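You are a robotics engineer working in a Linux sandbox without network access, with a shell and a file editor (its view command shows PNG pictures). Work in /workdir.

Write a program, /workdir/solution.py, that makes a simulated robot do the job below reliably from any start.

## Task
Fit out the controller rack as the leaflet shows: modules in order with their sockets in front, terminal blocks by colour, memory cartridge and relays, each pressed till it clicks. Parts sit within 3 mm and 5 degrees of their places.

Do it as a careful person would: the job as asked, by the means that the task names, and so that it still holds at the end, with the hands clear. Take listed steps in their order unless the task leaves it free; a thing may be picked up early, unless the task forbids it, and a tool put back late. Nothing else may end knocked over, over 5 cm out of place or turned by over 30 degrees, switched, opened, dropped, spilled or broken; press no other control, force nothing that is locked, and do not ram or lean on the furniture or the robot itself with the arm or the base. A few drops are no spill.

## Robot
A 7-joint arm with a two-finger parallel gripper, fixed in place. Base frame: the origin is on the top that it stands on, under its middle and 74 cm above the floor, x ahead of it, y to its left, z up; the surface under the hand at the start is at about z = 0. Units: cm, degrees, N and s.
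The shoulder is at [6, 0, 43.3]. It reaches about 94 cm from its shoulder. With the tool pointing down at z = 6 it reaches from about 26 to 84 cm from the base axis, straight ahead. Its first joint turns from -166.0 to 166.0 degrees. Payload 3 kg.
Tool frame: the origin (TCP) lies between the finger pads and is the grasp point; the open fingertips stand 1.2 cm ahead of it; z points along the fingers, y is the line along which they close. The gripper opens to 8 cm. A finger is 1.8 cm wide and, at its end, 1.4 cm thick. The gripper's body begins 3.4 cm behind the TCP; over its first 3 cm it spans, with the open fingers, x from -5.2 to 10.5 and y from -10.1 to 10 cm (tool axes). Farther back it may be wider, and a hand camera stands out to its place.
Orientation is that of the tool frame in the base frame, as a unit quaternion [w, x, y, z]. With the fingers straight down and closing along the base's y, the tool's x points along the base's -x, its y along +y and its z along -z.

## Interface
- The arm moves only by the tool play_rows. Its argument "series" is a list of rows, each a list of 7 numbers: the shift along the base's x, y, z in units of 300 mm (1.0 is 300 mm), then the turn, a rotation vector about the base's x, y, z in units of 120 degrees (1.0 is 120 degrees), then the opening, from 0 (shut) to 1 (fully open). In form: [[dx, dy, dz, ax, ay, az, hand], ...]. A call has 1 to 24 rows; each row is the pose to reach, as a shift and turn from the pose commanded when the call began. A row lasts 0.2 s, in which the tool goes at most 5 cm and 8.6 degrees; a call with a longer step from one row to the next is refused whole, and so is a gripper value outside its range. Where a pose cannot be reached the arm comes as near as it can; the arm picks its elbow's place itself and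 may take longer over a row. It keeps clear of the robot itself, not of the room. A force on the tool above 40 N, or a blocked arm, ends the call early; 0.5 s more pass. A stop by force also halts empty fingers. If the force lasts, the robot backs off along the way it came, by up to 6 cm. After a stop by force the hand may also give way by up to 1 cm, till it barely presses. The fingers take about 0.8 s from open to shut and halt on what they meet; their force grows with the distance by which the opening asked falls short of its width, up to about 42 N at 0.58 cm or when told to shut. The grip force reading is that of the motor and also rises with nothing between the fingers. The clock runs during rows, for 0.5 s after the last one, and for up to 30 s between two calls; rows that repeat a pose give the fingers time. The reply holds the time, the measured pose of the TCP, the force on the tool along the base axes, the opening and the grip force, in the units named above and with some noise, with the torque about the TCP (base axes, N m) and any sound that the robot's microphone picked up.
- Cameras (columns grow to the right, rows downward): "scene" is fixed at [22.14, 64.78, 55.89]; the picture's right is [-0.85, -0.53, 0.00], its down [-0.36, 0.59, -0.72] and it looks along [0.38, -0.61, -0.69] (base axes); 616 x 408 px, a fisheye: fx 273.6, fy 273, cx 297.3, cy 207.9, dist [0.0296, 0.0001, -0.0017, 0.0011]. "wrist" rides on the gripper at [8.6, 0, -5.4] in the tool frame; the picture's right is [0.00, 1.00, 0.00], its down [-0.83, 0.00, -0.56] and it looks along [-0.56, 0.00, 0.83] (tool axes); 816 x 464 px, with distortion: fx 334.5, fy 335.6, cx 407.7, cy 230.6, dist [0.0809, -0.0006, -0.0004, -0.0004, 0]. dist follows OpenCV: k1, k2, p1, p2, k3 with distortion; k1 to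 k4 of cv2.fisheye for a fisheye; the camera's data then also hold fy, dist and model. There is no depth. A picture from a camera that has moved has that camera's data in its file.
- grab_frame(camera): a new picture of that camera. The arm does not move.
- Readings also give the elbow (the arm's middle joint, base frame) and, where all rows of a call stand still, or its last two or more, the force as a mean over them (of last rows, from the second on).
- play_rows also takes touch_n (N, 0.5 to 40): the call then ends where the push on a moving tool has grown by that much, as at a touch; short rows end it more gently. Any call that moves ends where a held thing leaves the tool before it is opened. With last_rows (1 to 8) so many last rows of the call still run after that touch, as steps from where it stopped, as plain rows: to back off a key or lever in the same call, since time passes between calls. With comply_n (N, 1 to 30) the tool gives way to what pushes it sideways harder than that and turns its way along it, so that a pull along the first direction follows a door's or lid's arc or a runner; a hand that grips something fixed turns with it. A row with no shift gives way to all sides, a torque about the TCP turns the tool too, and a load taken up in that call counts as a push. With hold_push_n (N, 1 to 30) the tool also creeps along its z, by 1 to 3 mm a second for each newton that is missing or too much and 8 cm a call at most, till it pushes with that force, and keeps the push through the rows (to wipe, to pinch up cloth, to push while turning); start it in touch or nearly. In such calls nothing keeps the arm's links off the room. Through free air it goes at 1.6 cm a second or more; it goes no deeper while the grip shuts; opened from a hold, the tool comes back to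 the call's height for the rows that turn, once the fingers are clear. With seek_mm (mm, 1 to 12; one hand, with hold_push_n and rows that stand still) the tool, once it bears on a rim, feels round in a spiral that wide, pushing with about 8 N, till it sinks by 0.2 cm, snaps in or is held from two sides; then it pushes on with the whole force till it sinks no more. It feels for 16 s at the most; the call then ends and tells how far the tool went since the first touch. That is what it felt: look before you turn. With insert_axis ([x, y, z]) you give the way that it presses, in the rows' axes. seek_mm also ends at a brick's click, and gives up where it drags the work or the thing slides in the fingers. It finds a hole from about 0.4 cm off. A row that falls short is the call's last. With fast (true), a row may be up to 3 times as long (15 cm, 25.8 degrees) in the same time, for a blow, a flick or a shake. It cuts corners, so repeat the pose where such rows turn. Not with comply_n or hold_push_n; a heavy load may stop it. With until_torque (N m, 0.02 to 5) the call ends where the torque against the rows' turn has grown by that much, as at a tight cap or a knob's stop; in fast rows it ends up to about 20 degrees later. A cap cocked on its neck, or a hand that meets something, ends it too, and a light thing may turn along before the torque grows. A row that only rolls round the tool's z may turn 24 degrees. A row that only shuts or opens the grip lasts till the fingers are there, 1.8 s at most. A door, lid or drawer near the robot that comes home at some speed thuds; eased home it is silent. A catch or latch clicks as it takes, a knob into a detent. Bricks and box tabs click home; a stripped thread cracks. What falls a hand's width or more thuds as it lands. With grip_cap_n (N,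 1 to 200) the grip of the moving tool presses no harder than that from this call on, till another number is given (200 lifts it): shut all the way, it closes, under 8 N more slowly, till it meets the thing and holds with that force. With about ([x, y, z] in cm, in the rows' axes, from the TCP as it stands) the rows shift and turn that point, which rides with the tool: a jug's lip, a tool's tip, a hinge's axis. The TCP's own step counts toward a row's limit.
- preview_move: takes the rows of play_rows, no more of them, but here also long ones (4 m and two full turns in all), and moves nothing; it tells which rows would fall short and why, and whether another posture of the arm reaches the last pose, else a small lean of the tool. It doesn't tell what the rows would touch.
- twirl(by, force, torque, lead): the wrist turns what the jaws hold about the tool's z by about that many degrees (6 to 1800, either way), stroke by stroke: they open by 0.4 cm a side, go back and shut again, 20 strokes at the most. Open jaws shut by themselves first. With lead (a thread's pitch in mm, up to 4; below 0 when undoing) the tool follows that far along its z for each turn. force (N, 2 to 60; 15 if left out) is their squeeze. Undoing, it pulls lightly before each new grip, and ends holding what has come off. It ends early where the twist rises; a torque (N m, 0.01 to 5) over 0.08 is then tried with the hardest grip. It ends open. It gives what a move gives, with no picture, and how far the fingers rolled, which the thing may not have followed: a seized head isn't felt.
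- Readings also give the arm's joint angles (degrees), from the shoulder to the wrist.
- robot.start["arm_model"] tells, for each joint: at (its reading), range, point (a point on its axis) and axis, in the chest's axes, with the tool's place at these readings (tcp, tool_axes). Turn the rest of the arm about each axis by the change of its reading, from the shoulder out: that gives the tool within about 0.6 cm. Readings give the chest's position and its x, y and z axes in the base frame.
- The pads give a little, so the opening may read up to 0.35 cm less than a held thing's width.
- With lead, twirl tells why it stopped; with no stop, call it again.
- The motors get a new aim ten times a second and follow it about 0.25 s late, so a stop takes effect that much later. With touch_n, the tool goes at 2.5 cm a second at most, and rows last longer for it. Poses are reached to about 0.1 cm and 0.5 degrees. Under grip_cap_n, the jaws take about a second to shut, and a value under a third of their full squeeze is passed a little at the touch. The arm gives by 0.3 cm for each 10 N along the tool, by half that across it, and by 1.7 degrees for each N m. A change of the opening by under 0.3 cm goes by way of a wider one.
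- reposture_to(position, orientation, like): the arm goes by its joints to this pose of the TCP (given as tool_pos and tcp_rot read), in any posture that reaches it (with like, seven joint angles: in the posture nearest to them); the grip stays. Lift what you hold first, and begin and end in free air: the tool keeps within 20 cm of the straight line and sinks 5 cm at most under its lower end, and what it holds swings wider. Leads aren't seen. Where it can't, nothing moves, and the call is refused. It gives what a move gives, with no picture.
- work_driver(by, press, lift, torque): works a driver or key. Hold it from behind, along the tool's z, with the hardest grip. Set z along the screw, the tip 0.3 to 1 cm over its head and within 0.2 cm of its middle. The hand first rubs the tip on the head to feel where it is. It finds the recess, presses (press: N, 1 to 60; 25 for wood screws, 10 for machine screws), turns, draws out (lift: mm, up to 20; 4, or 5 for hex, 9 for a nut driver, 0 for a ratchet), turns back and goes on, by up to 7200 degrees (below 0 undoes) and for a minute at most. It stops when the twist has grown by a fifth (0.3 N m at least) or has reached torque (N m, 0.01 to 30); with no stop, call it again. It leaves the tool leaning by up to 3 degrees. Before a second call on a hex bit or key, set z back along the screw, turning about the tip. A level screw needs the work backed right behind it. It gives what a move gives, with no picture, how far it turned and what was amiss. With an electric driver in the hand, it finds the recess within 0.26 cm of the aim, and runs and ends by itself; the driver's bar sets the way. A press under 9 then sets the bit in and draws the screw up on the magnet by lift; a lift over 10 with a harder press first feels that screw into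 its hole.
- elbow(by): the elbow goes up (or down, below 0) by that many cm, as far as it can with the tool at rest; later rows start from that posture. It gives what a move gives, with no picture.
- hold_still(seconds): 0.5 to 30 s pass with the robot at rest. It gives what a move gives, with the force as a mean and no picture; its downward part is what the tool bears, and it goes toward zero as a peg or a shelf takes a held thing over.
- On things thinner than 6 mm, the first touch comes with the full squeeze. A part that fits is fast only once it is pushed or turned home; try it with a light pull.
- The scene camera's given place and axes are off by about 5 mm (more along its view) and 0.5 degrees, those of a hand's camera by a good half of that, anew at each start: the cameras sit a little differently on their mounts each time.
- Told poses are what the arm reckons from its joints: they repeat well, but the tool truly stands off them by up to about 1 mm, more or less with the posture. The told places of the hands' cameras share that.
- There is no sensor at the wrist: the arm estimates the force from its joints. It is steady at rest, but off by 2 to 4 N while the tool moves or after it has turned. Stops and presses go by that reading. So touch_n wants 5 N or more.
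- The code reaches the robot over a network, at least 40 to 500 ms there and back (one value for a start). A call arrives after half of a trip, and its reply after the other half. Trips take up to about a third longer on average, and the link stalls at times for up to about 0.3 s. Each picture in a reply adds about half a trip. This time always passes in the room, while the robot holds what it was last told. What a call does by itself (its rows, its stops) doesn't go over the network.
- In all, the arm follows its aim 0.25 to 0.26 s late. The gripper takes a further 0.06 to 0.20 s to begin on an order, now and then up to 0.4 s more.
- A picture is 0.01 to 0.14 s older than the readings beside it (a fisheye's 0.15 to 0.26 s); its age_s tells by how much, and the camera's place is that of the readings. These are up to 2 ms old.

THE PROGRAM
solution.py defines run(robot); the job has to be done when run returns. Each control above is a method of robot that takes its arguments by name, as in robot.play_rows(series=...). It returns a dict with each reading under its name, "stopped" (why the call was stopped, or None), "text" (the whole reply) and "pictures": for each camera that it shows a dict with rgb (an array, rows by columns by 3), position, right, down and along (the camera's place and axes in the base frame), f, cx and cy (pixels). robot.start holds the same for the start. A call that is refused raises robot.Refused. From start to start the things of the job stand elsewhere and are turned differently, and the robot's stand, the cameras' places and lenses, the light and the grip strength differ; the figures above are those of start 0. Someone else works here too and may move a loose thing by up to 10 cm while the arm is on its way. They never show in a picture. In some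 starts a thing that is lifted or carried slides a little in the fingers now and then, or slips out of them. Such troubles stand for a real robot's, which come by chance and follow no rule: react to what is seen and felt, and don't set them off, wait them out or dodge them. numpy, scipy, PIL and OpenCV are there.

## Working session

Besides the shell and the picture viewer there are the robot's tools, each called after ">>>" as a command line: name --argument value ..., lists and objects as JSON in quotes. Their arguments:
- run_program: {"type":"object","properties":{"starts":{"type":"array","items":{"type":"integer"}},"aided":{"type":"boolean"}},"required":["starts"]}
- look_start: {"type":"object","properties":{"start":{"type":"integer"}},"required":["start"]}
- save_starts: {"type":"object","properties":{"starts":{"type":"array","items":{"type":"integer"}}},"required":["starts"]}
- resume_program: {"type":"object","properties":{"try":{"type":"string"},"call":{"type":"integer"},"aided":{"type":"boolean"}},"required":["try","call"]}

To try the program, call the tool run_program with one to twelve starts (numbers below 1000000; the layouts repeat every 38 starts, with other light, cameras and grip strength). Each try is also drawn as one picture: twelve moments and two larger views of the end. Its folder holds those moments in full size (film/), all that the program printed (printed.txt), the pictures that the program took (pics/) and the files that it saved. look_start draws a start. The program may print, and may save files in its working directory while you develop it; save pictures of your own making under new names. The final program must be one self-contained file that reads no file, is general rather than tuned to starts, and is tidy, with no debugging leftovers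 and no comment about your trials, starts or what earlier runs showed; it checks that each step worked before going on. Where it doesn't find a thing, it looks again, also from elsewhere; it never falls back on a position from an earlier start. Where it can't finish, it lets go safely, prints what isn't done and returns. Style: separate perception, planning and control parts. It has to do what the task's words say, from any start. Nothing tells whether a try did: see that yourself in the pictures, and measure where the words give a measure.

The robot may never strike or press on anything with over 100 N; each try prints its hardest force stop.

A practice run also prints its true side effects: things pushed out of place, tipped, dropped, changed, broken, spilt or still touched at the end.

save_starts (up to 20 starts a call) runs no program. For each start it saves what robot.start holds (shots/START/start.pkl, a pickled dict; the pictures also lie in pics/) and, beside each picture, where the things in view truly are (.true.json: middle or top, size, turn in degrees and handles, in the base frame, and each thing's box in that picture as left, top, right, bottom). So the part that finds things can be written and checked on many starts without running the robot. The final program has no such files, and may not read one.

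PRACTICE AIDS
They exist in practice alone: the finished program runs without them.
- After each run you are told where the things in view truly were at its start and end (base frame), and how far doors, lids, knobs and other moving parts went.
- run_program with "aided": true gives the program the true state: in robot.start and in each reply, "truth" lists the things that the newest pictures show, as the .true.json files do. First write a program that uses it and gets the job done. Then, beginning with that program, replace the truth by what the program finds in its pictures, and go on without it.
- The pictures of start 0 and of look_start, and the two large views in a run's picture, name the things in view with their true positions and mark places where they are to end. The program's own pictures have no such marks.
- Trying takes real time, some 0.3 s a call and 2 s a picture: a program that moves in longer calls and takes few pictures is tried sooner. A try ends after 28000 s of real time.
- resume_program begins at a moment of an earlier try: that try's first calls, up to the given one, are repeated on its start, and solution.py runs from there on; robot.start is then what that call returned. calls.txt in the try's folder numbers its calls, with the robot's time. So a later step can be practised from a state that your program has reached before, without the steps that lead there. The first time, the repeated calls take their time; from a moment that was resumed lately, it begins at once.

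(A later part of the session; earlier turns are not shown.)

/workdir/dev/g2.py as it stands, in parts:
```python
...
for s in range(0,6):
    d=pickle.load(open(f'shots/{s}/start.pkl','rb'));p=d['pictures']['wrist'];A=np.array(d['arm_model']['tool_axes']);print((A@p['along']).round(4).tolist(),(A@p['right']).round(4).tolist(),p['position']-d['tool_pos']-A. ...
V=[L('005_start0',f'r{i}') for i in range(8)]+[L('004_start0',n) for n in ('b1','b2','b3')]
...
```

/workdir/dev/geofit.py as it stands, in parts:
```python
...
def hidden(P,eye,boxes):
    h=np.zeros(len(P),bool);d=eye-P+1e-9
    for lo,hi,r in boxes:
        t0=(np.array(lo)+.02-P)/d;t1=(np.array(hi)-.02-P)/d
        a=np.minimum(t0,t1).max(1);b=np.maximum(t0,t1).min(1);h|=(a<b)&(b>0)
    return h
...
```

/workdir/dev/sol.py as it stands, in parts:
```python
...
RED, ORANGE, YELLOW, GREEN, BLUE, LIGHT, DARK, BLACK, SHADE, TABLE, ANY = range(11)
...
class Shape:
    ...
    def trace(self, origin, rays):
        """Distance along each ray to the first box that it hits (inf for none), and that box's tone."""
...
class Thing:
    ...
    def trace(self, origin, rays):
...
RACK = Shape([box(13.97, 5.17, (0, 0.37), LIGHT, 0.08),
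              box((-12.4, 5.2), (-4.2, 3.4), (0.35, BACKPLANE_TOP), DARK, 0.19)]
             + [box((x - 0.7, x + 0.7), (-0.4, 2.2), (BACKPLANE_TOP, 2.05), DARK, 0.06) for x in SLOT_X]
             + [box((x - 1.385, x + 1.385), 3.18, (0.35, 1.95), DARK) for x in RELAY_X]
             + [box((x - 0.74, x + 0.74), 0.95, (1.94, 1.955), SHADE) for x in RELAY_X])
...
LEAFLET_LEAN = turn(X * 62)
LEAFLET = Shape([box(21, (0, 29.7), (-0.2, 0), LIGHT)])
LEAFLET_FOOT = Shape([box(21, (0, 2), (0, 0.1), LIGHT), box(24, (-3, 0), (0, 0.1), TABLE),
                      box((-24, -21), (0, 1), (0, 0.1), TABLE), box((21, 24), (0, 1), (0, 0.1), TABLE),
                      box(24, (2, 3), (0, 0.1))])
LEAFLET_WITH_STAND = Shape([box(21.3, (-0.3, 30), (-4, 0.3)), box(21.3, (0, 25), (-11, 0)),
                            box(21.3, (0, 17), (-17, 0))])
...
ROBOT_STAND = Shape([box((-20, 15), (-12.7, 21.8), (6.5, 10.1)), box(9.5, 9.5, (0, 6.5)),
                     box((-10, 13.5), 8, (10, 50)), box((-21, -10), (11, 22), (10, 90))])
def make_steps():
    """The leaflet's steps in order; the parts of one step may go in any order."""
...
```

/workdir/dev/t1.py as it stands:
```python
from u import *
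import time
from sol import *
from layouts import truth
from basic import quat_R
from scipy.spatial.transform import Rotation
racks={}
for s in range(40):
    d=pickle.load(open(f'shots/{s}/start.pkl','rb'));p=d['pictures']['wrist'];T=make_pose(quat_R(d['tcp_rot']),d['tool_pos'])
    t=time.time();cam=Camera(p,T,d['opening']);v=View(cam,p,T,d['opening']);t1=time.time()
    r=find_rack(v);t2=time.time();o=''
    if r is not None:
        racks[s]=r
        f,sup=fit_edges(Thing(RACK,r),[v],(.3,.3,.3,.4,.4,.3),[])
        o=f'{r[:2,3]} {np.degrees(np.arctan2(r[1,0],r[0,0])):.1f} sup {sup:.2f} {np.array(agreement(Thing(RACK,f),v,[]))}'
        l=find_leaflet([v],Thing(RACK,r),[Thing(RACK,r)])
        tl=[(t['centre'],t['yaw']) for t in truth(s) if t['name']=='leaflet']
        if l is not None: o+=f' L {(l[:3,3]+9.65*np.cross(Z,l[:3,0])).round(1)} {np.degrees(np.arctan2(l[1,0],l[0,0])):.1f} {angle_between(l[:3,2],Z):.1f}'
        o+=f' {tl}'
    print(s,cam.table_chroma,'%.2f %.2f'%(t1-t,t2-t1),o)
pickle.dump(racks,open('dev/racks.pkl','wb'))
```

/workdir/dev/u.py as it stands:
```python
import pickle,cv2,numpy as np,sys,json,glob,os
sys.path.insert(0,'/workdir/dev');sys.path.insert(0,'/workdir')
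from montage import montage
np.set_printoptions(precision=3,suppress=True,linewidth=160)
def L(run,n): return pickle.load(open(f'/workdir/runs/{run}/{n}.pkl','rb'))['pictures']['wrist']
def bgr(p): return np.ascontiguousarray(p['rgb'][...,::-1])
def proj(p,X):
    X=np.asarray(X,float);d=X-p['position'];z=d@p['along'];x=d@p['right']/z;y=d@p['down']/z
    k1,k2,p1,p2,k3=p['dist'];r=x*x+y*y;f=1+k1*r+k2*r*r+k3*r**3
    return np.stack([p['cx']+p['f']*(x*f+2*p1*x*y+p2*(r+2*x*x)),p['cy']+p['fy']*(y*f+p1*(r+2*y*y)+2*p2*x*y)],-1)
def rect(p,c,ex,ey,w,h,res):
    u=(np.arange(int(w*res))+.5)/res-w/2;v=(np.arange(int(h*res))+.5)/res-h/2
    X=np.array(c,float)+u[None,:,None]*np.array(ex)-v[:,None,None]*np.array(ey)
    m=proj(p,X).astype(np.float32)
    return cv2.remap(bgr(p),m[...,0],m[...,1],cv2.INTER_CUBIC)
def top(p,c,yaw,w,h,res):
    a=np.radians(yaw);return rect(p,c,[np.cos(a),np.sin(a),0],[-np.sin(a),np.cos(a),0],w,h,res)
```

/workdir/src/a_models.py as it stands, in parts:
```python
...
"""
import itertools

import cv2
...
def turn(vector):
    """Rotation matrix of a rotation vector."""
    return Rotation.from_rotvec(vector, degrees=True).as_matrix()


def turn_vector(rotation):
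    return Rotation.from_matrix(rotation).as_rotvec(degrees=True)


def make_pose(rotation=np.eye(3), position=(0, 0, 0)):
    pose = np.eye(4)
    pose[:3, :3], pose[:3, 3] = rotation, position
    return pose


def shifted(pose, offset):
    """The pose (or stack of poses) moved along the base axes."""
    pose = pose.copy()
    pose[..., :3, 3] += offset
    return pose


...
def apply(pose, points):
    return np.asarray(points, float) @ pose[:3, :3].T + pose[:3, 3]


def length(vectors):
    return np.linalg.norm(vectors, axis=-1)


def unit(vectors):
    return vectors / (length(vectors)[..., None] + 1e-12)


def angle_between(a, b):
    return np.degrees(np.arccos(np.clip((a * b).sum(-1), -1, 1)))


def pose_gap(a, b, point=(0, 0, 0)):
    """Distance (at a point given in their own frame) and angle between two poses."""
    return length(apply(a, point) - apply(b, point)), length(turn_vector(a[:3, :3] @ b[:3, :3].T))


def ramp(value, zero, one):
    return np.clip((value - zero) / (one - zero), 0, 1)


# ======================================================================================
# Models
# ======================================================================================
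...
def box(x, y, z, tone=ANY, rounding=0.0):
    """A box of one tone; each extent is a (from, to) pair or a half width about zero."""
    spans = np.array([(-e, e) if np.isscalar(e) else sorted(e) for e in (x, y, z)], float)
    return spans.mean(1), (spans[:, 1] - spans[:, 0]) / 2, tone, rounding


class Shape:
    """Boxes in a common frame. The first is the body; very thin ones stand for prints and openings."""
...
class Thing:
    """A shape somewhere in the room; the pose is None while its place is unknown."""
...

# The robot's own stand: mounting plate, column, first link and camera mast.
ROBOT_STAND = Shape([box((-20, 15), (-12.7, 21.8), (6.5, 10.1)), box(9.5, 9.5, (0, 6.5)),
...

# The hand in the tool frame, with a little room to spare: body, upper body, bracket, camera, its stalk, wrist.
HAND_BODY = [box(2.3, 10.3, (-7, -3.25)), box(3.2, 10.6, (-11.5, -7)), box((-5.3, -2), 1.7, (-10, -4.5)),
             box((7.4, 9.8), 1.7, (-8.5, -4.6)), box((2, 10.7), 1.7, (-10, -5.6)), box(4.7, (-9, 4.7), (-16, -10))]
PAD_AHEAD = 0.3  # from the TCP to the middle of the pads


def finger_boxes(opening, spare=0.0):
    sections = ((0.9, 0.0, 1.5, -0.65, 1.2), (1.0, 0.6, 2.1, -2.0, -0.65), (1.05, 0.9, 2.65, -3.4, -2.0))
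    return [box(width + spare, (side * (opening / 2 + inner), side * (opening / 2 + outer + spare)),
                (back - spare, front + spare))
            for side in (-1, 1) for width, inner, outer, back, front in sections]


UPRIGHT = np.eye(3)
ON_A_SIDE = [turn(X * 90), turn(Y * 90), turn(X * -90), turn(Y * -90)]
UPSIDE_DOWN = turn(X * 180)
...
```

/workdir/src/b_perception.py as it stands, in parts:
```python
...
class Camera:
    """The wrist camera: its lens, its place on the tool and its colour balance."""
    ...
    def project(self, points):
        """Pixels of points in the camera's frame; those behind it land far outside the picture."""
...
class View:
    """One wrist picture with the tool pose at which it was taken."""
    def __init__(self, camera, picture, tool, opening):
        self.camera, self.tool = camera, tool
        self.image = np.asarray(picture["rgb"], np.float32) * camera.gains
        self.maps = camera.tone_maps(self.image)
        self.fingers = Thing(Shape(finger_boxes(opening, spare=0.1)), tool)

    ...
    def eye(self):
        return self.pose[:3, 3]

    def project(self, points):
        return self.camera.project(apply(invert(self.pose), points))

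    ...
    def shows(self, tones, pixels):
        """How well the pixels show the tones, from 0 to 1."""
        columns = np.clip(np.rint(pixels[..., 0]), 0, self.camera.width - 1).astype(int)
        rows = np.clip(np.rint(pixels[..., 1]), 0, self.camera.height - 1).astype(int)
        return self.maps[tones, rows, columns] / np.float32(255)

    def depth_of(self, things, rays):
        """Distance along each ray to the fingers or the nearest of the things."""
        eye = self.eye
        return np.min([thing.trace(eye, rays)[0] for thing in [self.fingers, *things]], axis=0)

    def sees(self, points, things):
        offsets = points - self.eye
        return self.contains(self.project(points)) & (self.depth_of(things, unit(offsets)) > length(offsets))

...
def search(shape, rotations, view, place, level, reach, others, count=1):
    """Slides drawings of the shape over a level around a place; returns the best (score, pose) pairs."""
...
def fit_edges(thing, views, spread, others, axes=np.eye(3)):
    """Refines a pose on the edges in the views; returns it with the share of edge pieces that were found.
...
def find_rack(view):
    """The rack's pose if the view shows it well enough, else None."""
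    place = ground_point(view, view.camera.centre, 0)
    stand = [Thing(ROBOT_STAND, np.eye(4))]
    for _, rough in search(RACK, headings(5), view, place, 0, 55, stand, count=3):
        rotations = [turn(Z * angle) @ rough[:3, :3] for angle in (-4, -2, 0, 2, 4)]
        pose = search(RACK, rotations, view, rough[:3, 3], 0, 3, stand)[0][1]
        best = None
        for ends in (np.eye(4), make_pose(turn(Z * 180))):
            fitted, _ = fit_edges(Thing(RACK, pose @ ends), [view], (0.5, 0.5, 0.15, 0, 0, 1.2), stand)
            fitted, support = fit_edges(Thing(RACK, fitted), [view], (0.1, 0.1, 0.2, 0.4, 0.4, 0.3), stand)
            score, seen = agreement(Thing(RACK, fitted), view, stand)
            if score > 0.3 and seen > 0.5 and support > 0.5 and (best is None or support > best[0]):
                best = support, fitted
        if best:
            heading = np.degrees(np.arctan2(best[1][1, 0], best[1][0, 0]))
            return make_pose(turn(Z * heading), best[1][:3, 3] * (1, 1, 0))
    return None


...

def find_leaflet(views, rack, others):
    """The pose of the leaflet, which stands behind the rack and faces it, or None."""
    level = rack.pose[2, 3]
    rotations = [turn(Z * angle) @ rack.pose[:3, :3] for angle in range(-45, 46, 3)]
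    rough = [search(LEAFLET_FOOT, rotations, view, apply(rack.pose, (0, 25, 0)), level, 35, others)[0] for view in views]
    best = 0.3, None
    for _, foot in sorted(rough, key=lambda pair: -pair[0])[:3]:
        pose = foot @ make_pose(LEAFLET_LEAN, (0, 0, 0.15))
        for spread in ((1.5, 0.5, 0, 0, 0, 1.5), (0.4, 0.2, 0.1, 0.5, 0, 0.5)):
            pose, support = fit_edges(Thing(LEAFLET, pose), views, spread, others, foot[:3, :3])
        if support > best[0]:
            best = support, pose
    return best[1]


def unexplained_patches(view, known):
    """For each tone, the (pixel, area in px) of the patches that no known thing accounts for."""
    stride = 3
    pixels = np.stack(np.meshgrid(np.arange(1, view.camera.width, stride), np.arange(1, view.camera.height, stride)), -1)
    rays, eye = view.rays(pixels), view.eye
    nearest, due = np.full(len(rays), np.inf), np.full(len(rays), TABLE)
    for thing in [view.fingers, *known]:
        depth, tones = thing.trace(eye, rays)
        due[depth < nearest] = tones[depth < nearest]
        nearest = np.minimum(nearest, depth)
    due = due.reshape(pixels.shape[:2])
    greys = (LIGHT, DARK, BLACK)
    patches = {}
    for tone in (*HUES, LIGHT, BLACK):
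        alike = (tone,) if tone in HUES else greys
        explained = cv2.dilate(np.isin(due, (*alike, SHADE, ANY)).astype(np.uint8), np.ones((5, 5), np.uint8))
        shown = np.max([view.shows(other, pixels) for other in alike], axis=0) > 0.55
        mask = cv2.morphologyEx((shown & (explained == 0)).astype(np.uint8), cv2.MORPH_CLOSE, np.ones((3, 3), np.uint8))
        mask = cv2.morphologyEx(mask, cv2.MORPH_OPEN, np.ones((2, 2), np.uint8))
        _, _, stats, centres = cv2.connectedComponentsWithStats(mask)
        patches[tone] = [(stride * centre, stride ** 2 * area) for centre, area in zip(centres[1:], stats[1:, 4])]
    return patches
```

```bash
cd /workdir; cat > src/c_planning.py <<'EOF'
# ======================================================================================
# Planning
# ======================================================================================

TOOL_DOWN = np.diag([-1.0, 1.0, -1.0])
TRAVEL_CLEARANCE = 2.0
PICK_HOVER = 5.6
FINGER_GAPS = ((0.5, 0.0), (0.22, 1.2))  # room between each open finger and the part, and what that costs


class Kinematics:
    """The arm's chain of joints, from the model that the robot gives at the start. Works on stacks of postures."""

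    def __init__(self, start):
        model = start["arm_model"]
        chest = make_pose(np.transpose(start["chest axes"]), start["chest position"])
        self.home = np.array(model["at"], float)
        self.low, self.high = np.array(model["range"], float).T
        self.points, self.axes = apply(chest, model["point"]), unit(np.array(model["axis"]) @ chest[:3, :3].T)
        self.tool = chest @ make_pose(turn(turn_vector(np.transpose(model["tool_axes"]))), model["tcp"])

    def forward(self, joints):
        """The tool's poses, and a point on each joint's axis with its direction."""
        rotation, origin = np.tile(np.eye(3), (len(joints), 1, 1)), np.zeros((len(joints), 3))
        points, axes = [], []
        for point, axis, angles in zip(self.points, self.axes, (joints - self.home).T):
            points.append(rotation @ point + origin)
            axes.append(rotation @ axis)
            rotation = rotation @ turn(angles[:, None] * axis)
            origin = points[-1] - rotation @ point
        return make_pose(rotation, origin) @ self.tool, np.stack(points, 1), np.stack(axes, 1)

    def plain_postures(self, tools):
        """Rough postures with the elbow up."""
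        wrists = tools[:, :3, 3] - 20.7 * tools[:, :3, 2] - self.points[0]
        azimuth = np.degrees(np.arctan2(wrists[:, 1], wrists[:, 0]))
        yaw = np.degrees(np.arctan2(-tools[:, 0, 1] - tools[:, 1, 0], tools[:, 1, 1] - tools[:, 0, 0]))
        joints = np.tile((0.0, 30, 0, 125, 0, 25, 0), (len(tools), 1))
        joints[:, 0], joints[:, 6] = azimuth, (azimuth - yaw + 225) % 360 - 225
        return joints

    def inverse(self, tools, seeds=None):
        """Postures near the seeds that reach the poses, and how strained they are (inf where out of reach)."""
        seeds = self.plain_postures(tools) if seeds is None else np.broadcast_to(seeds, (len(tools), 7))
        joints = np.clip(seeds, self.low, self.high)
        stiffness = np.array([0.3, 0.05, 3, 0.05, 0.15, 0.05, 0.05])
        for pull in np.geomspace(0.3, 1e-5, 18):
            reached, points, axes = self.forward(joints)
            error = np.hstack([tools[:, :3, 3] - reached[:, :3, 3],
                               0.4 * turn_vector(tools[:, :3, :3] @ reached[:, :3, :3].swapaxes(1, 2))])
            slopes = np.dstack([np.radians(np.cross(axes, reached[:, None, :3, 3] - points)), 0.4 * axes])
            excess = joints - np.clip(joints, self.low + 10, self.high - 10)
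            barrier = 30.0 * (excess != 0)
            normal = slopes @ slopes.swapaxes(1, 2) + np.eye(7) * (pull * (stiffness + barrier) + pull / 5)[:, None]
            wanted = slopes @ error[..., None] - pull * (stiffness * (joints - seeds) + barrier * excess)[..., None]
            step = np.linalg.solve(normal, wanted)[..., 0]
            joints = np.clip(joints + step / np.maximum(abs(step).max(1, keepdims=True) / 25, 1), self.low, self.high)
        room = np.minimum(joints - self.low, self.high - joints).min(1)
        strain = (3 * ramp(room, 18, 2) ** 2 + 4 * ramp(joints[:, 3], 65, 40) ** 2
                  + (joints[:, 2] / 50) ** 2 + (joints[:, 4] / 90) ** 2)
        return joints, np.where((length(error) < 0.1) & (room > 2) & (joints[:, 3] > 40), strain, np.inf)


class Obstacles:
    """The solid boxes of some things and the table, to measure clearances against."""

    def __init__(self, things):
        things = [*things, Thing(TABLE_TOP, np.eye(4))]
        self.centres = np.vstack([apply(thing.pose, thing.shape.centres[thing.shape.solid]) for thing in things])
        self.halves = np.vstack([thing.shape.halves[thing.shape.solid] for thing in things])
        self.axes = np.array([thing.pose[:3, :3].T for thing in things for _ in range(thing.shape.solid.sum())])

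    def distances(self, points):
        """From each point to each box."""
        local = (points @ self.axes.reshape(-1, 3).T).reshape(*points.shape[:-1], -1, 3)
        return length(np.maximum(abs(local - (self.axes @ self.centres[..., None])[..., 0]) - self.halves, 0))

    def clearance(self, shape, poses, enough):
        """The gap to the nearest box (below zero where they overlap) at each pose, by separating axes."""
        axes, halves = poses[:, :3, :3].swapaxes(1, 2), shape.halves[shape.solid]
        centres = shape.centres[shape.solid] @ axes + poses[:, None, :3, 3]
        pose, own, other = np.nonzero(self.distances(centres) - length(halves)[:, None] < enough)
        first, second = axes[pose], self.axes[other]
        crossed = unit(np.cross(first[:, :, None], second[:, None]).reshape(-1, 9, 3) + 1e-6)
        normals = np.concatenate([first, second, crossed], axis=1)
        gaps = (abs(normals @ (self.centres[other] - centres[pose, own])[..., None])
                - abs(normals @ first.swapaxes(1, 2)) @ halves[own][..., None]
                - abs(normals @ second.swapaxes(1, 2)) @ self.halves[other][..., None])
        least = np.full(len(poses), float(enough))
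        np.minimum.at(least, pose, gaps.max(axis=(1, 2)))
        return least

    def hand_clearance(self, tools, openings, enough):
        fingers = [self.clearance(FINGER, pose, enough) for pose in finger_poses(tools, openings)]
        return np.min([self.clearance(HAND, tools, enough), *fingers], axis=0)

    def arm_clearance(self, tools, joint_points):
        """The same for the wrist and the forearm, taken as balls."""
        elbows, wrists = joint_points[:, 3], joint_points[:, 5]
        balls = np.stack([tools[:, :3, 3] - 22 * tools[:, :3, 2], wrists, 0.7 * wrists + 0.3 * elbows], 1)
        return (self.distances(balls).min(2) - (7, 8.5, 9)).min(1)


class Planner:
    """Chooses grasps, viewpoints and routes that keep clear of what the scene holds."""

    def __init__(self, kinematics, scene):
        self.kinematics, self.scene = kinematics, scene

    def clearance(self, obstacles, joints, opening, load):
        """Tool poses and clearances at the postures; `load` is None or a thing posed in the tool frame."""
        tools, points, _ = self.kinematics.forward(joints)
        gaps = [obstacles.hand_clearance(tools, opening, TRAVEL_CLEARANCE), obstacles.arm_clearance(tools, points)]
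        if load:
            gaps.append(obstacles.clearance(load.shape, tools @ load.pose, TRAVEL_CLEARANCE))
        return tools, np.min(gaps, axis=0)

    def route(self, start, goal, opening, load=None):
        """The postures through which the arm passes freely from one posture to another, or None."""
        obstacles = Obstacles(self.scene.obstacles())
        ends, end_gaps = self.clearance(obstacles, np.array([start, goal]), opening, load)
        end_gaps = np.minimum(0.6 * end_gaps, end_gaps - 0.2)

        def free(a, b):
            tools, gaps = self.clearance(obstacles, np.linspace(a, b, 2 + int(joint_travel(a, b))), opening, load)
            away = length(tools[:, None, :3, 3] - ends[:, :3, 3])
            needed = np.minimum((end_gaps + 0.15 * np.maximum(away - 4, 0) ** 1.5).min(1), TRAVEL_CLEARANCE)
            return (gaps >= needed).all()

        offsets = np.array(list(itertools.product((0, 4, 8, 13, 20, 28), (0, 8, 18))), float)
        stages = []
        for tool, posture in zip(ends, (start, goal)):
            inward = unit((self.scene.open_ground() - tool[:3, 3]) * (1, 1, 0))
            postures, strain = self.kinematics.inverse(shifted(tool, offsets @ (Z, inward)), posture)
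            stages.append([posture] + [via for via in postures[1:][np.isfinite(strain[1:])]])
        leaves = functools.cache(lambda side, k: k == 0 or free(stages[side][0], stages[side][k]))

        def effort(pair):
            first, second = stages[0][pair[0]], stages[1][pair[1]]
            return (joint_travel(start, first) + joint_travel(first, second) + joint_travel(second, goal)
                    + 10 * np.count_nonzero(pair))

        for i, j in sorted(itertools.product(*(range(len(stage)) for stage in stages)), key=effort):
            if leaves(0, i) and leaves(1, j) and free(stages[0][i], stages[1][j]):
                return [stage[k] for stage, k in zip(stages, (i, j)) if k]
        return None

    def viewpoints(self, target, distance, side, slant, joints):
        """(tool pose, posture) pairs, best first, from which the camera sees the target.

        The camera should stand `slant` degrees off the vertical, toward the direction `side`.
        """
        yaw, lean, scale = np.array(list(itertools.product(range(0, 360, 15), (-12, 0, 12, 25, 40), (1, 0.85, 1.25)))).T
        mount = self.scene.camera.mount
        sight = mount[:3, :3] @ unit(np.array([0, -0.1, 1]))
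        pitch = angle_between(sight, Z) - slant - lean
        rotations = turn(yaw[:, None] * Z) @ TOOL_DOWN @ turn(pitch[:, None] * Y)
        eyes = target - distance * scale[:, None] * (rotations @ sight)
        tools = make_pose(rotations, eyes - rotations @ mount[:3, 3])
        postures, strain = self.kinematics.inverse(tools)
        _, gaps = self.clearance(Obstacles(self.scene.obstacles()), postures, FULL_OPENING, None)
        cost = (strain + angle_between(np.cross(Z, rotations[:, :, 1]), unit(side * (1, 1, 0))) / 40 + abs(lean) / 15
                + 4 * abs(scale - 1) + joint_travel(joints, postures) / 300 + 6 * self.scene.hidden(target, eyes))
        cost[gaps < TRAVEL_CLEARANCE] = np.inf
        return [(tools[k], postures[k]) for k in np.argsort(cost)[:6] if np.isfinite(cost[k])]


def joint_travel(a, b):
    """Roughly how far the hand moves between two postures."""
    return length((a - b) * (1, 0.9, 0.7, 0.7, 0.4, 0.4, 0.25))
EOF
cat > src/d_control.py <<'EOF'
# ======================================================================================
# Control
# ======================================================================================

ROW_SHIFT_UNIT, ROW_TURN_UNIT, MOST_ROWS = 30.0, 120.0, 24


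class Arm:
    """Moves the robot and keeps its latest readings."""

    def __init__(self, robot):
        self.robot = robot
        self.asked_opening = FULL_OPENING
        self.clicks = 0
        self.read(robot.start)

    def read(self, reply):
        self.pose = make_pose(Rotation.from_quat(np.roll(reply["tcp_rot"], -1)).as_matrix(), reply["tool_pos"])
        self.joints = np.array(reply["joint angles"], float)
        self.opening = reply["opening"]
        self.force = np.array(reply.get("mean force", reply["contact_force"]), float)
        self.stopped = reply["stopped"]
        self.clicks += any("snap" in line for line in reply["text"].splitlines() if line.startswith("heard"))

    def play(self, poses, **options):
        """Moves through the poses, each taken as a change from the measured pose."""
        rows = [[*(pose[:3, 3] - self.pose[:3, 3]) / ROW_SHIFT_UNIT,
                 *turn_vector(pose[:3, :3] @ self.pose[:3, :3].T) / ROW_TURN_UNIT,
                 self.asked_opening / FULL_OPENING] for pose in poses]
        self.read(self.robot.play_rows(series=np.array(rows).tolist(), **options))

    def is_at(self, pose, tolerance):
        distance, angle = pose_gap(self.pose, pose)
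        return distance < tolerance and angle < 1 + 4 * tolerance

    def glide(self, goal, step=2.5, **options):
        """Goes straight to a pose, by at most `step` a row; tells whether it got there."""
        shift, spin = goal[:3, 3] - self.pose[:3, 3], turn_vector(goal[:3, :3] @ self.pose[:3, :3].T)
        count = int(max(length(shift) / step, length(spin) / 7)) + 1
        shares = np.arange(1, min(count, MOST_ROWS) + 1)[:, None] / count
        poses = make_pose(turn(shares * spin) @ self.pose[:3, :3], self.pose[:3, 3] + shares * shift)
        self.play(poses, **options)
        arrived = self.is_at(poses[-1], 0.3)
        return self.glide(goal, step, **options) if arrived and count > MOST_ROWS else arrived

    def swing(self, goal, joints):
        """Goes by the joints to a pose in the given posture; tells whether it got there."""
        orientation = np.roll(Rotation.from_matrix(goal[:3, :3]).as_quat(), 1)
        self.read(self.robot.reposture_to(position=goal[:3, 3].tolist(), orientation=orientation.tolist(),
                                          like=joints.tolist()))
        return self.is_at(goal, 0.6)

    def set_opening(self, opening):
        self.asked_opening = float(np.clip(opening, 0, FULL_OPENING))
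        self.play([self.pose])

    def photograph(self):
        """A wrist picture at rest, with the tool's pose and the opening."""
        self.read(self.robot.hold_still(seconds=0.5))
        return self.robot.grab_frame(camera="wrist")["pictures"]["wrist"], self.pose, self.opening
EOF
python3 - <<'EOF'
import re
s=open('src/a_models.py').read()
s=s.replace("import itertools\n","import functools\nimport itertools\n")
s=s.replace('''def make_pose(rotation=np.eye(3), position=(0, 0, 0)):
    pose = np.eye(4)
    pose[:3, :3], pose[:3, 3] = rotation, position
    return pose


def shifted(pose, offset):
    """The pose (or stack of poses) moved along the base axes."""
    pose = pose.copy()
    pose[..., :3, 3] += offset
    return pose
''','''def make_pose(rotation=np.eye(3), position=(0, 0, 0)):
    """A pose, or a stack of poses where a stack of rotations or positions is given."""
    pose = np.zeros((*np.broadcast_shapes(np.shape(rotation)[:-2], np.shape(position)[:-1]), 4, 4))
    pose[..., :3, :3], pose[..., :3, 3], pose[..., 3, 3] = rotation, position, 1
    return pose


def shifted(pose, offset):
    """The pose moved along the base axes."""
    return make_pose(pose[..., :3, :3], pose[..., :3, 3] + offset)
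''')
i=s.index("# The hand in the tool frame");j=s.index("UPRIGHT = ")
s=s[:i]+'''# The hand in the tool frame, with a little room to spare: body, upper body, bracket, camera, its stalk, wrist.
HAND = Shape([box(2.3, 10.3, (-7, -3.25)), box(3.2, 10.6, (-11.5, -7)), box((-5.3, -2), 1.7, (-10, -4.5)),
              box((7.4, 9.8), 1.7, (-8.5, -4.6)), box((2, 10.7), 1.7, (-10, -5.6)), box(4.7, (-9, 4.7), (-16, -10))])
FINGER = Shape([box(0.9, (0, 1.5), (-0.65, 1.2)), box(1.0, (0.6, 2.1), (-2.0, -0.65)),
                box(1.05, (0.9, 2.65), (-3.4, -2.0))])
FULL_OPENING = 8.0
PAD_AHEAD = 0.3  # from the TCP to the middle of the pads


def finger_poses(tool, opening):
    outward = make_pose(position=np.multiply.outer(opening, Y / 2))
    return [tool @ side @ outward for side in (np.eye(4), HALF_TURN)]


'''+s[j:]
s=s.replace('''def ramp(value, zero, one):
    return np.clip((value - zero) / (one - zero), 0, 1)
''','''def ramp(value, zero, one):
    return np.clip((value - zero) / (one - zero), 0, 1)


HALF_TURN = make_pose(turn(Z * 180))
''')
s=s.replace("# The robot's own stand","TABLE_TOP = Shape([box(150, 150, (-10, 0))])\n\n# The robot's own stand")
open('src/a_models.py','w').write(s)
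s=open('src/b_perception.py').read()
s=s.replace("self.fingers = Thing(Shape(finger_boxes(opening, spare=0.1)), tool)","self.fingers = [Thing(FINGER, pose) for pose in finger_poses(tool, opening)]")
s=s.replace("[self.fingers, *things]","[*self.fingers, *things]").replace("[view.fingers, *known]","[*view.fingers, *known]")
s=s.replace("(np.eye(4), make_pose(turn(Z * 180)))","(np.eye(4), HALF_TURN)")
open('src/b_perception.py','w').write(s)
EOF
python3 --version; python3 -c "import numpy,scipy,cv2;print(numpy.__version__,scipy.__version__,cv2.__version__)"
```

```text
Python 3.13.15
2.3.5 1.16.1 4.12.0
```

```bash
cd /workdir; python3 - <<'EOF'
s=open('src/b_perception.py').read()
i=s.index("def find_leaflet");j=s.index("def unexplained_patches")
s=s[:i]+'''def find_leaflet(views, rack, others):
    """The pose of the leaflet, which stands behind the rack and faces it, or None."""
    others = [*others, Thing(Shape([box(90, (-90, 7), (0, 0.5))]), rack.pose)]
    rotations = [turn(Z * angle) @ rack.pose[:3, :3] for angle in range(-30, 31, 2)]
    rough = [search(LEAFLET_FOOT, rotations, view, apply(rack.pose, (0, 25, 0)), 0, 30, others)[0] for view in views]
    grid = np.stack(np.meshgrid(np.arange(-60, 60.1, 0.5), np.arange(0.5, 12, 0.5), 0), -1)[:, :, 0]
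    best = 0.45, None
    for _, foot in sorted(rough, key=lambda pair: -pair[0])[:3]:
        pose = foot @ make_pose(LEAFLET_LEAN, (0, 0, 0.15))
        points = apply(pose, grid)
        paper = sum((view.shows(LIGHT, view.project(points)) - 0.3)
                    * view.sees(points.reshape(-1, 3), others).reshape(grid.shape[:2]) for view in views)
        covered = np.convolve(paper.sum(0), np.ones(int(2 * LEAFLET.size[0])), "same")
        pose = pose @ make_pose(position=grid[0, covered.argmax()] * X)
        for spread in ((1, 0.5, 0, 0, 0, 1.5), (0.4, 0.2, 0.1, 0.5, 0, 0.5)):
            pose, support = fit_edges(Thing(LEAFLET, pose), views, spread, others, foot[:3, :3])
        if support > best[0]:
            best = support, pose
    return best[1]


'''+s[j:]
s+='''

class Scene:
    """What is known of the room."""

    def __init__(self, camera, parts):
        self.camera, self.parts = camera, parts
        self.rack, self.leaflet, self.stand = Thing(RACK), Thing(LEAFLET), Thing(ROBOT_STAND, np.eye(4))

    def known(self, besides=None):
        things = (self.rack, self.leaflet, self.stand, *self.parts)
        return [thing for thing in things if thing.pose is not None and thing is not besides]

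    def obstacles(self, besides=None):
        """The known things, with the leaflet's stand or, while that is not found, all the room where it may be."""
        if self.rack.pose is None:
            tall = Thing(Shape([box(150, 150, (0, 26))]), np.eye(4))
        elif self.leaflet.pose is None:
            tall = Thing(Shape([box(40, (0, 30), (-17, 0))]), self.rack.pose @ make_pose(LEAFLET_LEAN, (0, 13, 0)))
        else:
            tall = Thing(LEAFLET_WITH_STAND, self.leaflet.pose)
        return [*self.known(besides), tall]

    def hidden(self, point, eyes):
        """For each place of the camera, whether a known thing stands between it and the point."""
        offsets = eyes - point
        depths = np.array([thing.trace(point, unit(offsets))[0] for thing in self.known()])
        return ((depths > 1) & (depths < length(offsets))).any(0)

    def open_ground(self):
        return X * 50 if self.rack.pose is None else apply(self.rack.pose, (0, -12, 0))
'''
open('src/b_perception.py','w').write(s)
EOF
cat > src/e_job.py <<'EOF'
# ======================================================================================
# The job
# ======================================================================================


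class Job:
    def __init__(self, robot):
        self.robot, self.arm = robot, Arm(robot)
        self.steps = make_steps()
        self.camera = Camera(robot.start["pictures"]["wrist"], self.arm.pose, self.arm.opening)
        self.scene = Scene(self.camera, [part for step in self.steps for part in step])
        self.kinematics = Kinematics(robot.start)
        self.planner = Planner(self.kinematics, self.scene)
        self.load = None

    def travel(self, goal, posture):
        vias = self.planner.route(self.arm.joints, posture, max(self.arm.opening, self.arm.asked_opening), self.load)
        if vias is None:
            print("no route")
            return False
        stops = [(self.kinematics.forward(via[None])[0][0], via) for via in vias] + [(goal, posture)]
        for pose, joints in stops:
            try:
                ok = self.arm.swing(pose, joints)
                print("swing", pose[:3, 3].round(1), joints.round(), ok, np.round(pose_gap(pose, self.arm.pose), 2), (self.arm.joints - joints).round())
            except self.robot.Refused as e:
                print("REFUSED", e, pose[:3, 3].round(1), joints.round())
                return False
        return True

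    def look(self):
        return View(self.camera, *self.arm.photograph())

    def look_at(self, target, distance, side, slant):
        for tool, posture in self.planner.viewpoints(target, distance, side, slant, self.arm.joints):
            if self.travel(tool, posture):
                return self.look()
        return None

    def survey(self):
        scene = self.scene
        views = [View(self.camera, self.robot.start["pictures"]["wrist"], self.arm.pose, self.arm.opening)]
        scene.rack.pose = find_rack(views[0])
        for azimuth in (35, 70, 0, -35, 105, -70):
            if scene.rack.pose is not None:
                break
            outward = turn(Z * azimuth) @ X
            view = self.look_at(52 * outward, 52, -outward, 12)
            if view:
                views.append(view)
                scene.rack.pose = find_rack(view)
        print("rack", scene.rack.pose)
        rack = scene.rack.pose
        for place, distance, side, slant in (((0, 7, 0), 46, Y, 3), ((9, 1, 0), 30, Y + X / 2, 12), ((0, 0, 0), 24, X, 22),
                                             ((-8, 2, 0), 29, -Y, 18), ((0, 0, 0), 20, -Y - X, 28)):
            view = self.look_at(apply(rack, place), distance, rack[:3, :3] @ side, slant)
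            if view:
                views.append(view)
            if scene.leaflet.pose is None:
                scene.leaflet.pose = find_leaflet(views, scene.rack, scene.known())
                print("leaflet", scene.leaflet.pose)


def run(robot):
    Job(robot).survey()
EOF
cat > dev/rec.py <<'EOF'


# ---- development only: records every call
_plain_run = run


def run(robot):
    import pickle, time, traceback, zlib
    log = []
    def pack(r):
        r = dict(r)
        if r.get("pictures"):
            p = dict(r["pictures"]["wrist"]); p["rgb"] = cv2.imencode(".png", np.asarray(p["rgb"], np.uint8))[1]
            r["pictures"] = {"wrist": p}
        return r
    class Rec:
        start, Refused = robot.start, robot.Refused
        def __getattr__(self, name):
            def call(**kw):
                t = time.time()
                try:
                    r = getattr(robot, name)(**kw)
                except robot.Refused as e:
                    log.append((name, kw, str(e), time.time() - t)); print("   [%d refused %s: %s]" % (len(log), name, e)); raise
                log.append((name, kw, pack(r), time.time() - t))
                odd = [l for l in r["text"].splitlines() if not l.startswith(("time_s", "tool_pos", "tcp_rot", "contact_force", "mean force", "wrist_torque", "opening", "grasp_force", "joint", "elbow", "chest", "taken"))]
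                if odd and name != "preview_move": print("   [%d %s: %s]" % (len(log), name, " | ".join(odd)))
                return r
            return call
    globals()["LOG"] = log
    t0, c0 = time.time(), time.process_time()
    try:
        _plain_run(Rec())
    except Exception:
        print(traceback.format_exc())
    finally:
        print("real %.0f cpu %.0f calls %d" % (time.time() - t0, time.process_time() - c0, len(log)))
        pickle.dump((pack(robot.start), log), open("log.pkl", "wb"))
EOF
cat > dev/build.sh <<'EOF'
cd /workdir; python3 - <<'P'
import glob
s='\n\n'.join(open(f).read() for f in sorted(glob.glob('src/*.py')))
open('dev/sol.py','w').write(s)
open('solution.py','w').write(s+open('dev/rec.py').read())
P
EOF
sh dev/build.sh; cp dev/racks.pkl dev/racks0.pkl; python3 dev/t1.py | cut -c1-200 | awk '{$2="";$3="";$4="";print}'
cat > dev/t2.py <<'EOF'
from u import *
import time,sol
from sol import *
class Mock:
    class Refused(Exception): pass
    def __init__(s,n): s.start=pickle.load(open(f'shots/{n}/start.pkl','rb')); s.s=dict(s.start)
    def reposture_to(s,position,orientation,like):
        s.s.update({'tool_pos':position,'tcp_rot':orientation,'joint angles':like}); return s.s
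    def hold_still(s,seconds): return s.s
    def grab_frame(s,camera): return s.s
for n in (0,4,34):
    t=time.time()
    try: Job(Mock(n)).survey()
    except Exception as e: print(e)
    print(time.time()-t)
EOF
python3 dev/t2.py
```

```text
0    0.09 0.27 [23.753 49.757] -90.2 sup 0.97 [0.638 1. ] L [53.5 45.6 0.1] -81.4 61.9 []
1    0.05 0.22 [19.094 44.733] -90.1 sup 0.98 [0.785 1. ] L [43.2 56.1 0.3] -90.0 60.3 [([43.1, 56.5, 13.3], -90.0)]
2    0.04 0.21 [45.135 30.909] 179.6 sup 0.98 [0.734 0.539] [([51.7, 3.5, 13.3], -178.0)]
3    0.04 0.22 [49.892 35.745] -180.0 sup 0.98 [0.794 1. ] L [42.5 6.1 0.1] 177.1 62.0 []
4    ] 0.04 0.22 [ 45.059 -14.306] 179.8 sup 0.98 [0.772 0.731] L [ 49.7 -45.8 0.2] 171.5 61.8 [([49.4, -45.3, 13.3], 172.0)]
5    0.04 0.25 [19.224 40.103] -89.9 sup 0.96 [0.69 1. ] L [46.1 27.3 0.2] -94.5 62.0 [([45.5, 27.2, 13.3], -95.0)]
6    0.04 0.40
7    0.04 0.21 [52.359 18.065] -135.0 sup 0.98 [0.782 0.946] []
8    0.04 0.21 [14.274 49.777] -89.8 sup 0.82 [0.803 0.962] L [43.5 53.8 0.2] -76.6 62.1 []
9    0.04 0.21 [52.556 18.349] -135.0 sup 0.97 [0.803 1. ] []
10    0.04 0.38
11    ] 0.04 0.20 [50.213 35.749] -179.7 sup 0.95 [0.801 0.796] L [ 84.7 -19.5 0.1] -179.9 62.1 [([49.7, 9.5, 13.3], 173.0)]
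12    0.04 0.17
13    ] 0.04 0.21 [24.379 49.908] -89.9 sup 0.95 [0.761 1. ] L [53.8 53.7 0.3] -82.4 61.6 []
14    0.04 0.21 [24.166 49.463] -90.0 sup 0.96 [0.683 1. ] L [53.7 52. 0.2] -79.4 61.5 []
15    0.04 0.38
16    0.04 0.20 [23.629 45.171] -90.3 sup 0.93 [0.786 1. ] []
17    ] 0.04 0.38
18    0.04 0.20 [41.313 22.219] -135.2 sup 0.97 [0.784 0.895] []
19    0.04 0.22 [24.398 49.781] -90.0 sup 0.96 [0.74 1. ] L [56.5 40.8 0.2] -98.4 61.9 [([55.9, 41.2, 13.3], -99.0)]
20    0.04 0.20 [45.016 25.482] -135.2 sup 0.96 [0.832 0.745] L [66.8 0.6 0.2] -135.8 61.9 [([67.1, 1.0, 13.3], -136.0)]
21    0.04 0.21 [24.172 49.794] -90.0 sup 0.98 [0.781 1. ] L [56.5 39.7 0.1] -85.7 62.0 [([56.3, 39.8, 13.3], -86.0)]
22    0.04 0.20 [23.899 49.791] -89.9 sup 0.98 [0.749 1. ] L [57.9 54.5 0.2] -84.1 61.4 [([57.1, 55.1, 13.3], -84.0)]
23    ] 0.04 0.19 [ 40.096 -18.959] -179.8 sup 0.98 [0.766 0.656] [([49.6, -53.3, 13.3], 180.0)]
24    ] 0.04 0.21 [52.121 18.707] -135.0 sup 0.98 [0.757 0.967] L [67.4 -8.3 0. ] -139.9 61.3 [([67.7, -8.5, 13.3], -140.0)]
25    0.04 0.20 [24.203 50.418] -89.8 sup 0.98 [0.794 1. ] L [53.4 49.6 0.6] -99.2 61.2 [([53.1, 49.1, 13.3], -99.0)]
26    0.04 0.39
27    ] 0.04 0.21 [23.805 50.449] -89.6 sup 0.97 [0.757 0.846] []
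28    0.04 0.20 [23.815 49.899] -89.9 sup 0.97 [0.722 1. ] L [51.4 49.6 0.4] -92.2 61.5 [([51.5, 49.6, 13.3], -92.0)]
29    ] 0.04 0.22 [48.17 22.103] -134.8 sup 0.89 [0.743 0.86 ] [([72.4, 4.2, 13.3], -138.0)]
30    0.03 0.39
31    0.05 0.23 [ 45.069 -18.903] 179.8 sup 0.92 [0.751 0.616] []
32    0.04 0.41
33    0.04 0.22 [24.213 49.748] -89.8 sup 0.87 [0.798 0.984] []
34    0.04 0.38
35    0.04 0.20 [14.023 50.108] -89.8 sup 0.97 [0.748 1. ] L [44. 59. 0.7] -99.4 61.2 [([43.9, 58.8, 13.3], -100.0)]
36    0.04 0.20 [49.888 35.967] 180.0 sup 0.99 [0.803 0.977] L [52.5 7.3 0.2] 172.3 61.9 [([52.4, 7.4, 13.3], 172.0)]
37    0.04 0.22 [24.141 49.889] -90.0 sup 0.98 [0.807 1. ] L [56. 48.9 0.1] -98.1 61.5 [([55.8, 49.0, 13.3], -98.0)]
38    0.04 0.40
39    0.04 0.20 [18.731 45.295] -89.6 sup 0.96 [0.802 1. ] []
rack [[-0.003  1.     0.    23.753]
 [-1.    -0.003  0.    49.757]
 [ 0.     0.     1.    -0.   ]
 [ 0.     0.     0.     1.   ]]
swing [27.6 49.8 37.3] [ 72.   0.  -0. 130. -34.  47. -85.] True [0. 0.] [0. 0. 0. 0. 0. 0. 0.]
leaflet None
swing [24.2 41.1 21.7] [ 70.   9.  -1. 144. -30.  34. -55.] True [0. 0.] [0. 0. 0. 0. 0. 0. 0.]
leaflet None
swing [23.8 48.8 15.9] [ 70.  26.  -0. 128.  -4.  32. -16.] True [0. 0.] [0. 0. 0. 0. 0. 0. 0.]
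leaflet None
swing [24.4 57.7 20.7] [ 70.  29.   1. 112.  14.  43.  60.] True [0. 0.] [0. 0. 0. 0. 0. 0. 0.]
leaflet None
swing [23.1 50.1 12.2] [ 71.  31.   0. 129.   1.  20. 100.] True [0. 0.] [0. 0. 0. 0. 0. 0. 0.]
leaflet None
3.8855109214782715
rack [[ -1.     -0.004   0.     45.059]
 [  0.004  -1.      0.    -14.306]
 [  0.      0.      1.     -0.   ]
 [  0.      0.      0.      1.   ]]
swing [ 45.  -18.3  37.4] [-19. -19.   0. 150. -35.  45. -84.] True [0. 0.] [0. 0. 0. 0. 0. 0. 0.]
leaflet [[ -0.989  -0.07    0.13   51.07 ]
 [  0.148  -0.467   0.872 -36.284]
 [  0.      0.882   0.472   0.204]
 [  0.      0.      0.      1.   ]]
swing [ 36.3 -15.   21.7] [-23.  -5.  -0. 162. -29.  33. -42.] True [0. 0.] [0. 0. 0. 0. 0. 0. 0.]
swing [ 43.9 -14.3  15.9] [-20.  14.  -0. 150.  -6.  22. -15.] True [0. 0.] [0. 0. 0. 0. 0. 0. 0.]
swing [ 53.1 -14.8  20.7] [-20.  15.   1. 136.  18.  34.  56.] True [0. 0.] [0. 0. 0. 0. 0. 0. 0.]
swing [ 45.5 -13.5  12.2] [-19.  22.   0. 150.   2.   8.  99.] True [0. 0.] [0. 0. 0. 0. 0. 0. 0.]
1.0227851867675781
swing [39.  27.9 43.3] [ 39. -10.  -0. 127.   3.  79.   8.] True [0. 0.] [0. 0. 0. 0. 0. 0. 0.]
swing [16.6 44.9 43.3] [ 77.  -5.  -0. 121.   0.  80.   1.] True [0. 0.] [0. 0. 0. 0. 0. 0. 0.]
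swing [47.9  0.1 43.3] [  0. -12.  -0. 129.   0.  79.   0.] True [0. 0.] [0. 0. 0. 0. 0. 0. 0.]
swing [ 39.1 -27.7  43.3] [-39. -10.   0. 127.  -3.  79.  -8.] True [0. 0.] [0. 0. 0. 0. 0. 0. 0.]
swing [-12.5  46.2  43.3] [111.   1.   0. 114.   2.  81.   6.] True [0. 0.] [0. 0. 0. 0. 0. 0. 0.]
swing [ 16.8 -44.9  43.3] [-76.  -5.  -0. 121.  -0.  80.  -1.] True [0. 0.] [0. 0. 0. 0. 0. 0. 0.]
rack None
'NoneType' object is not subscriptable
3.1863105297088623
```

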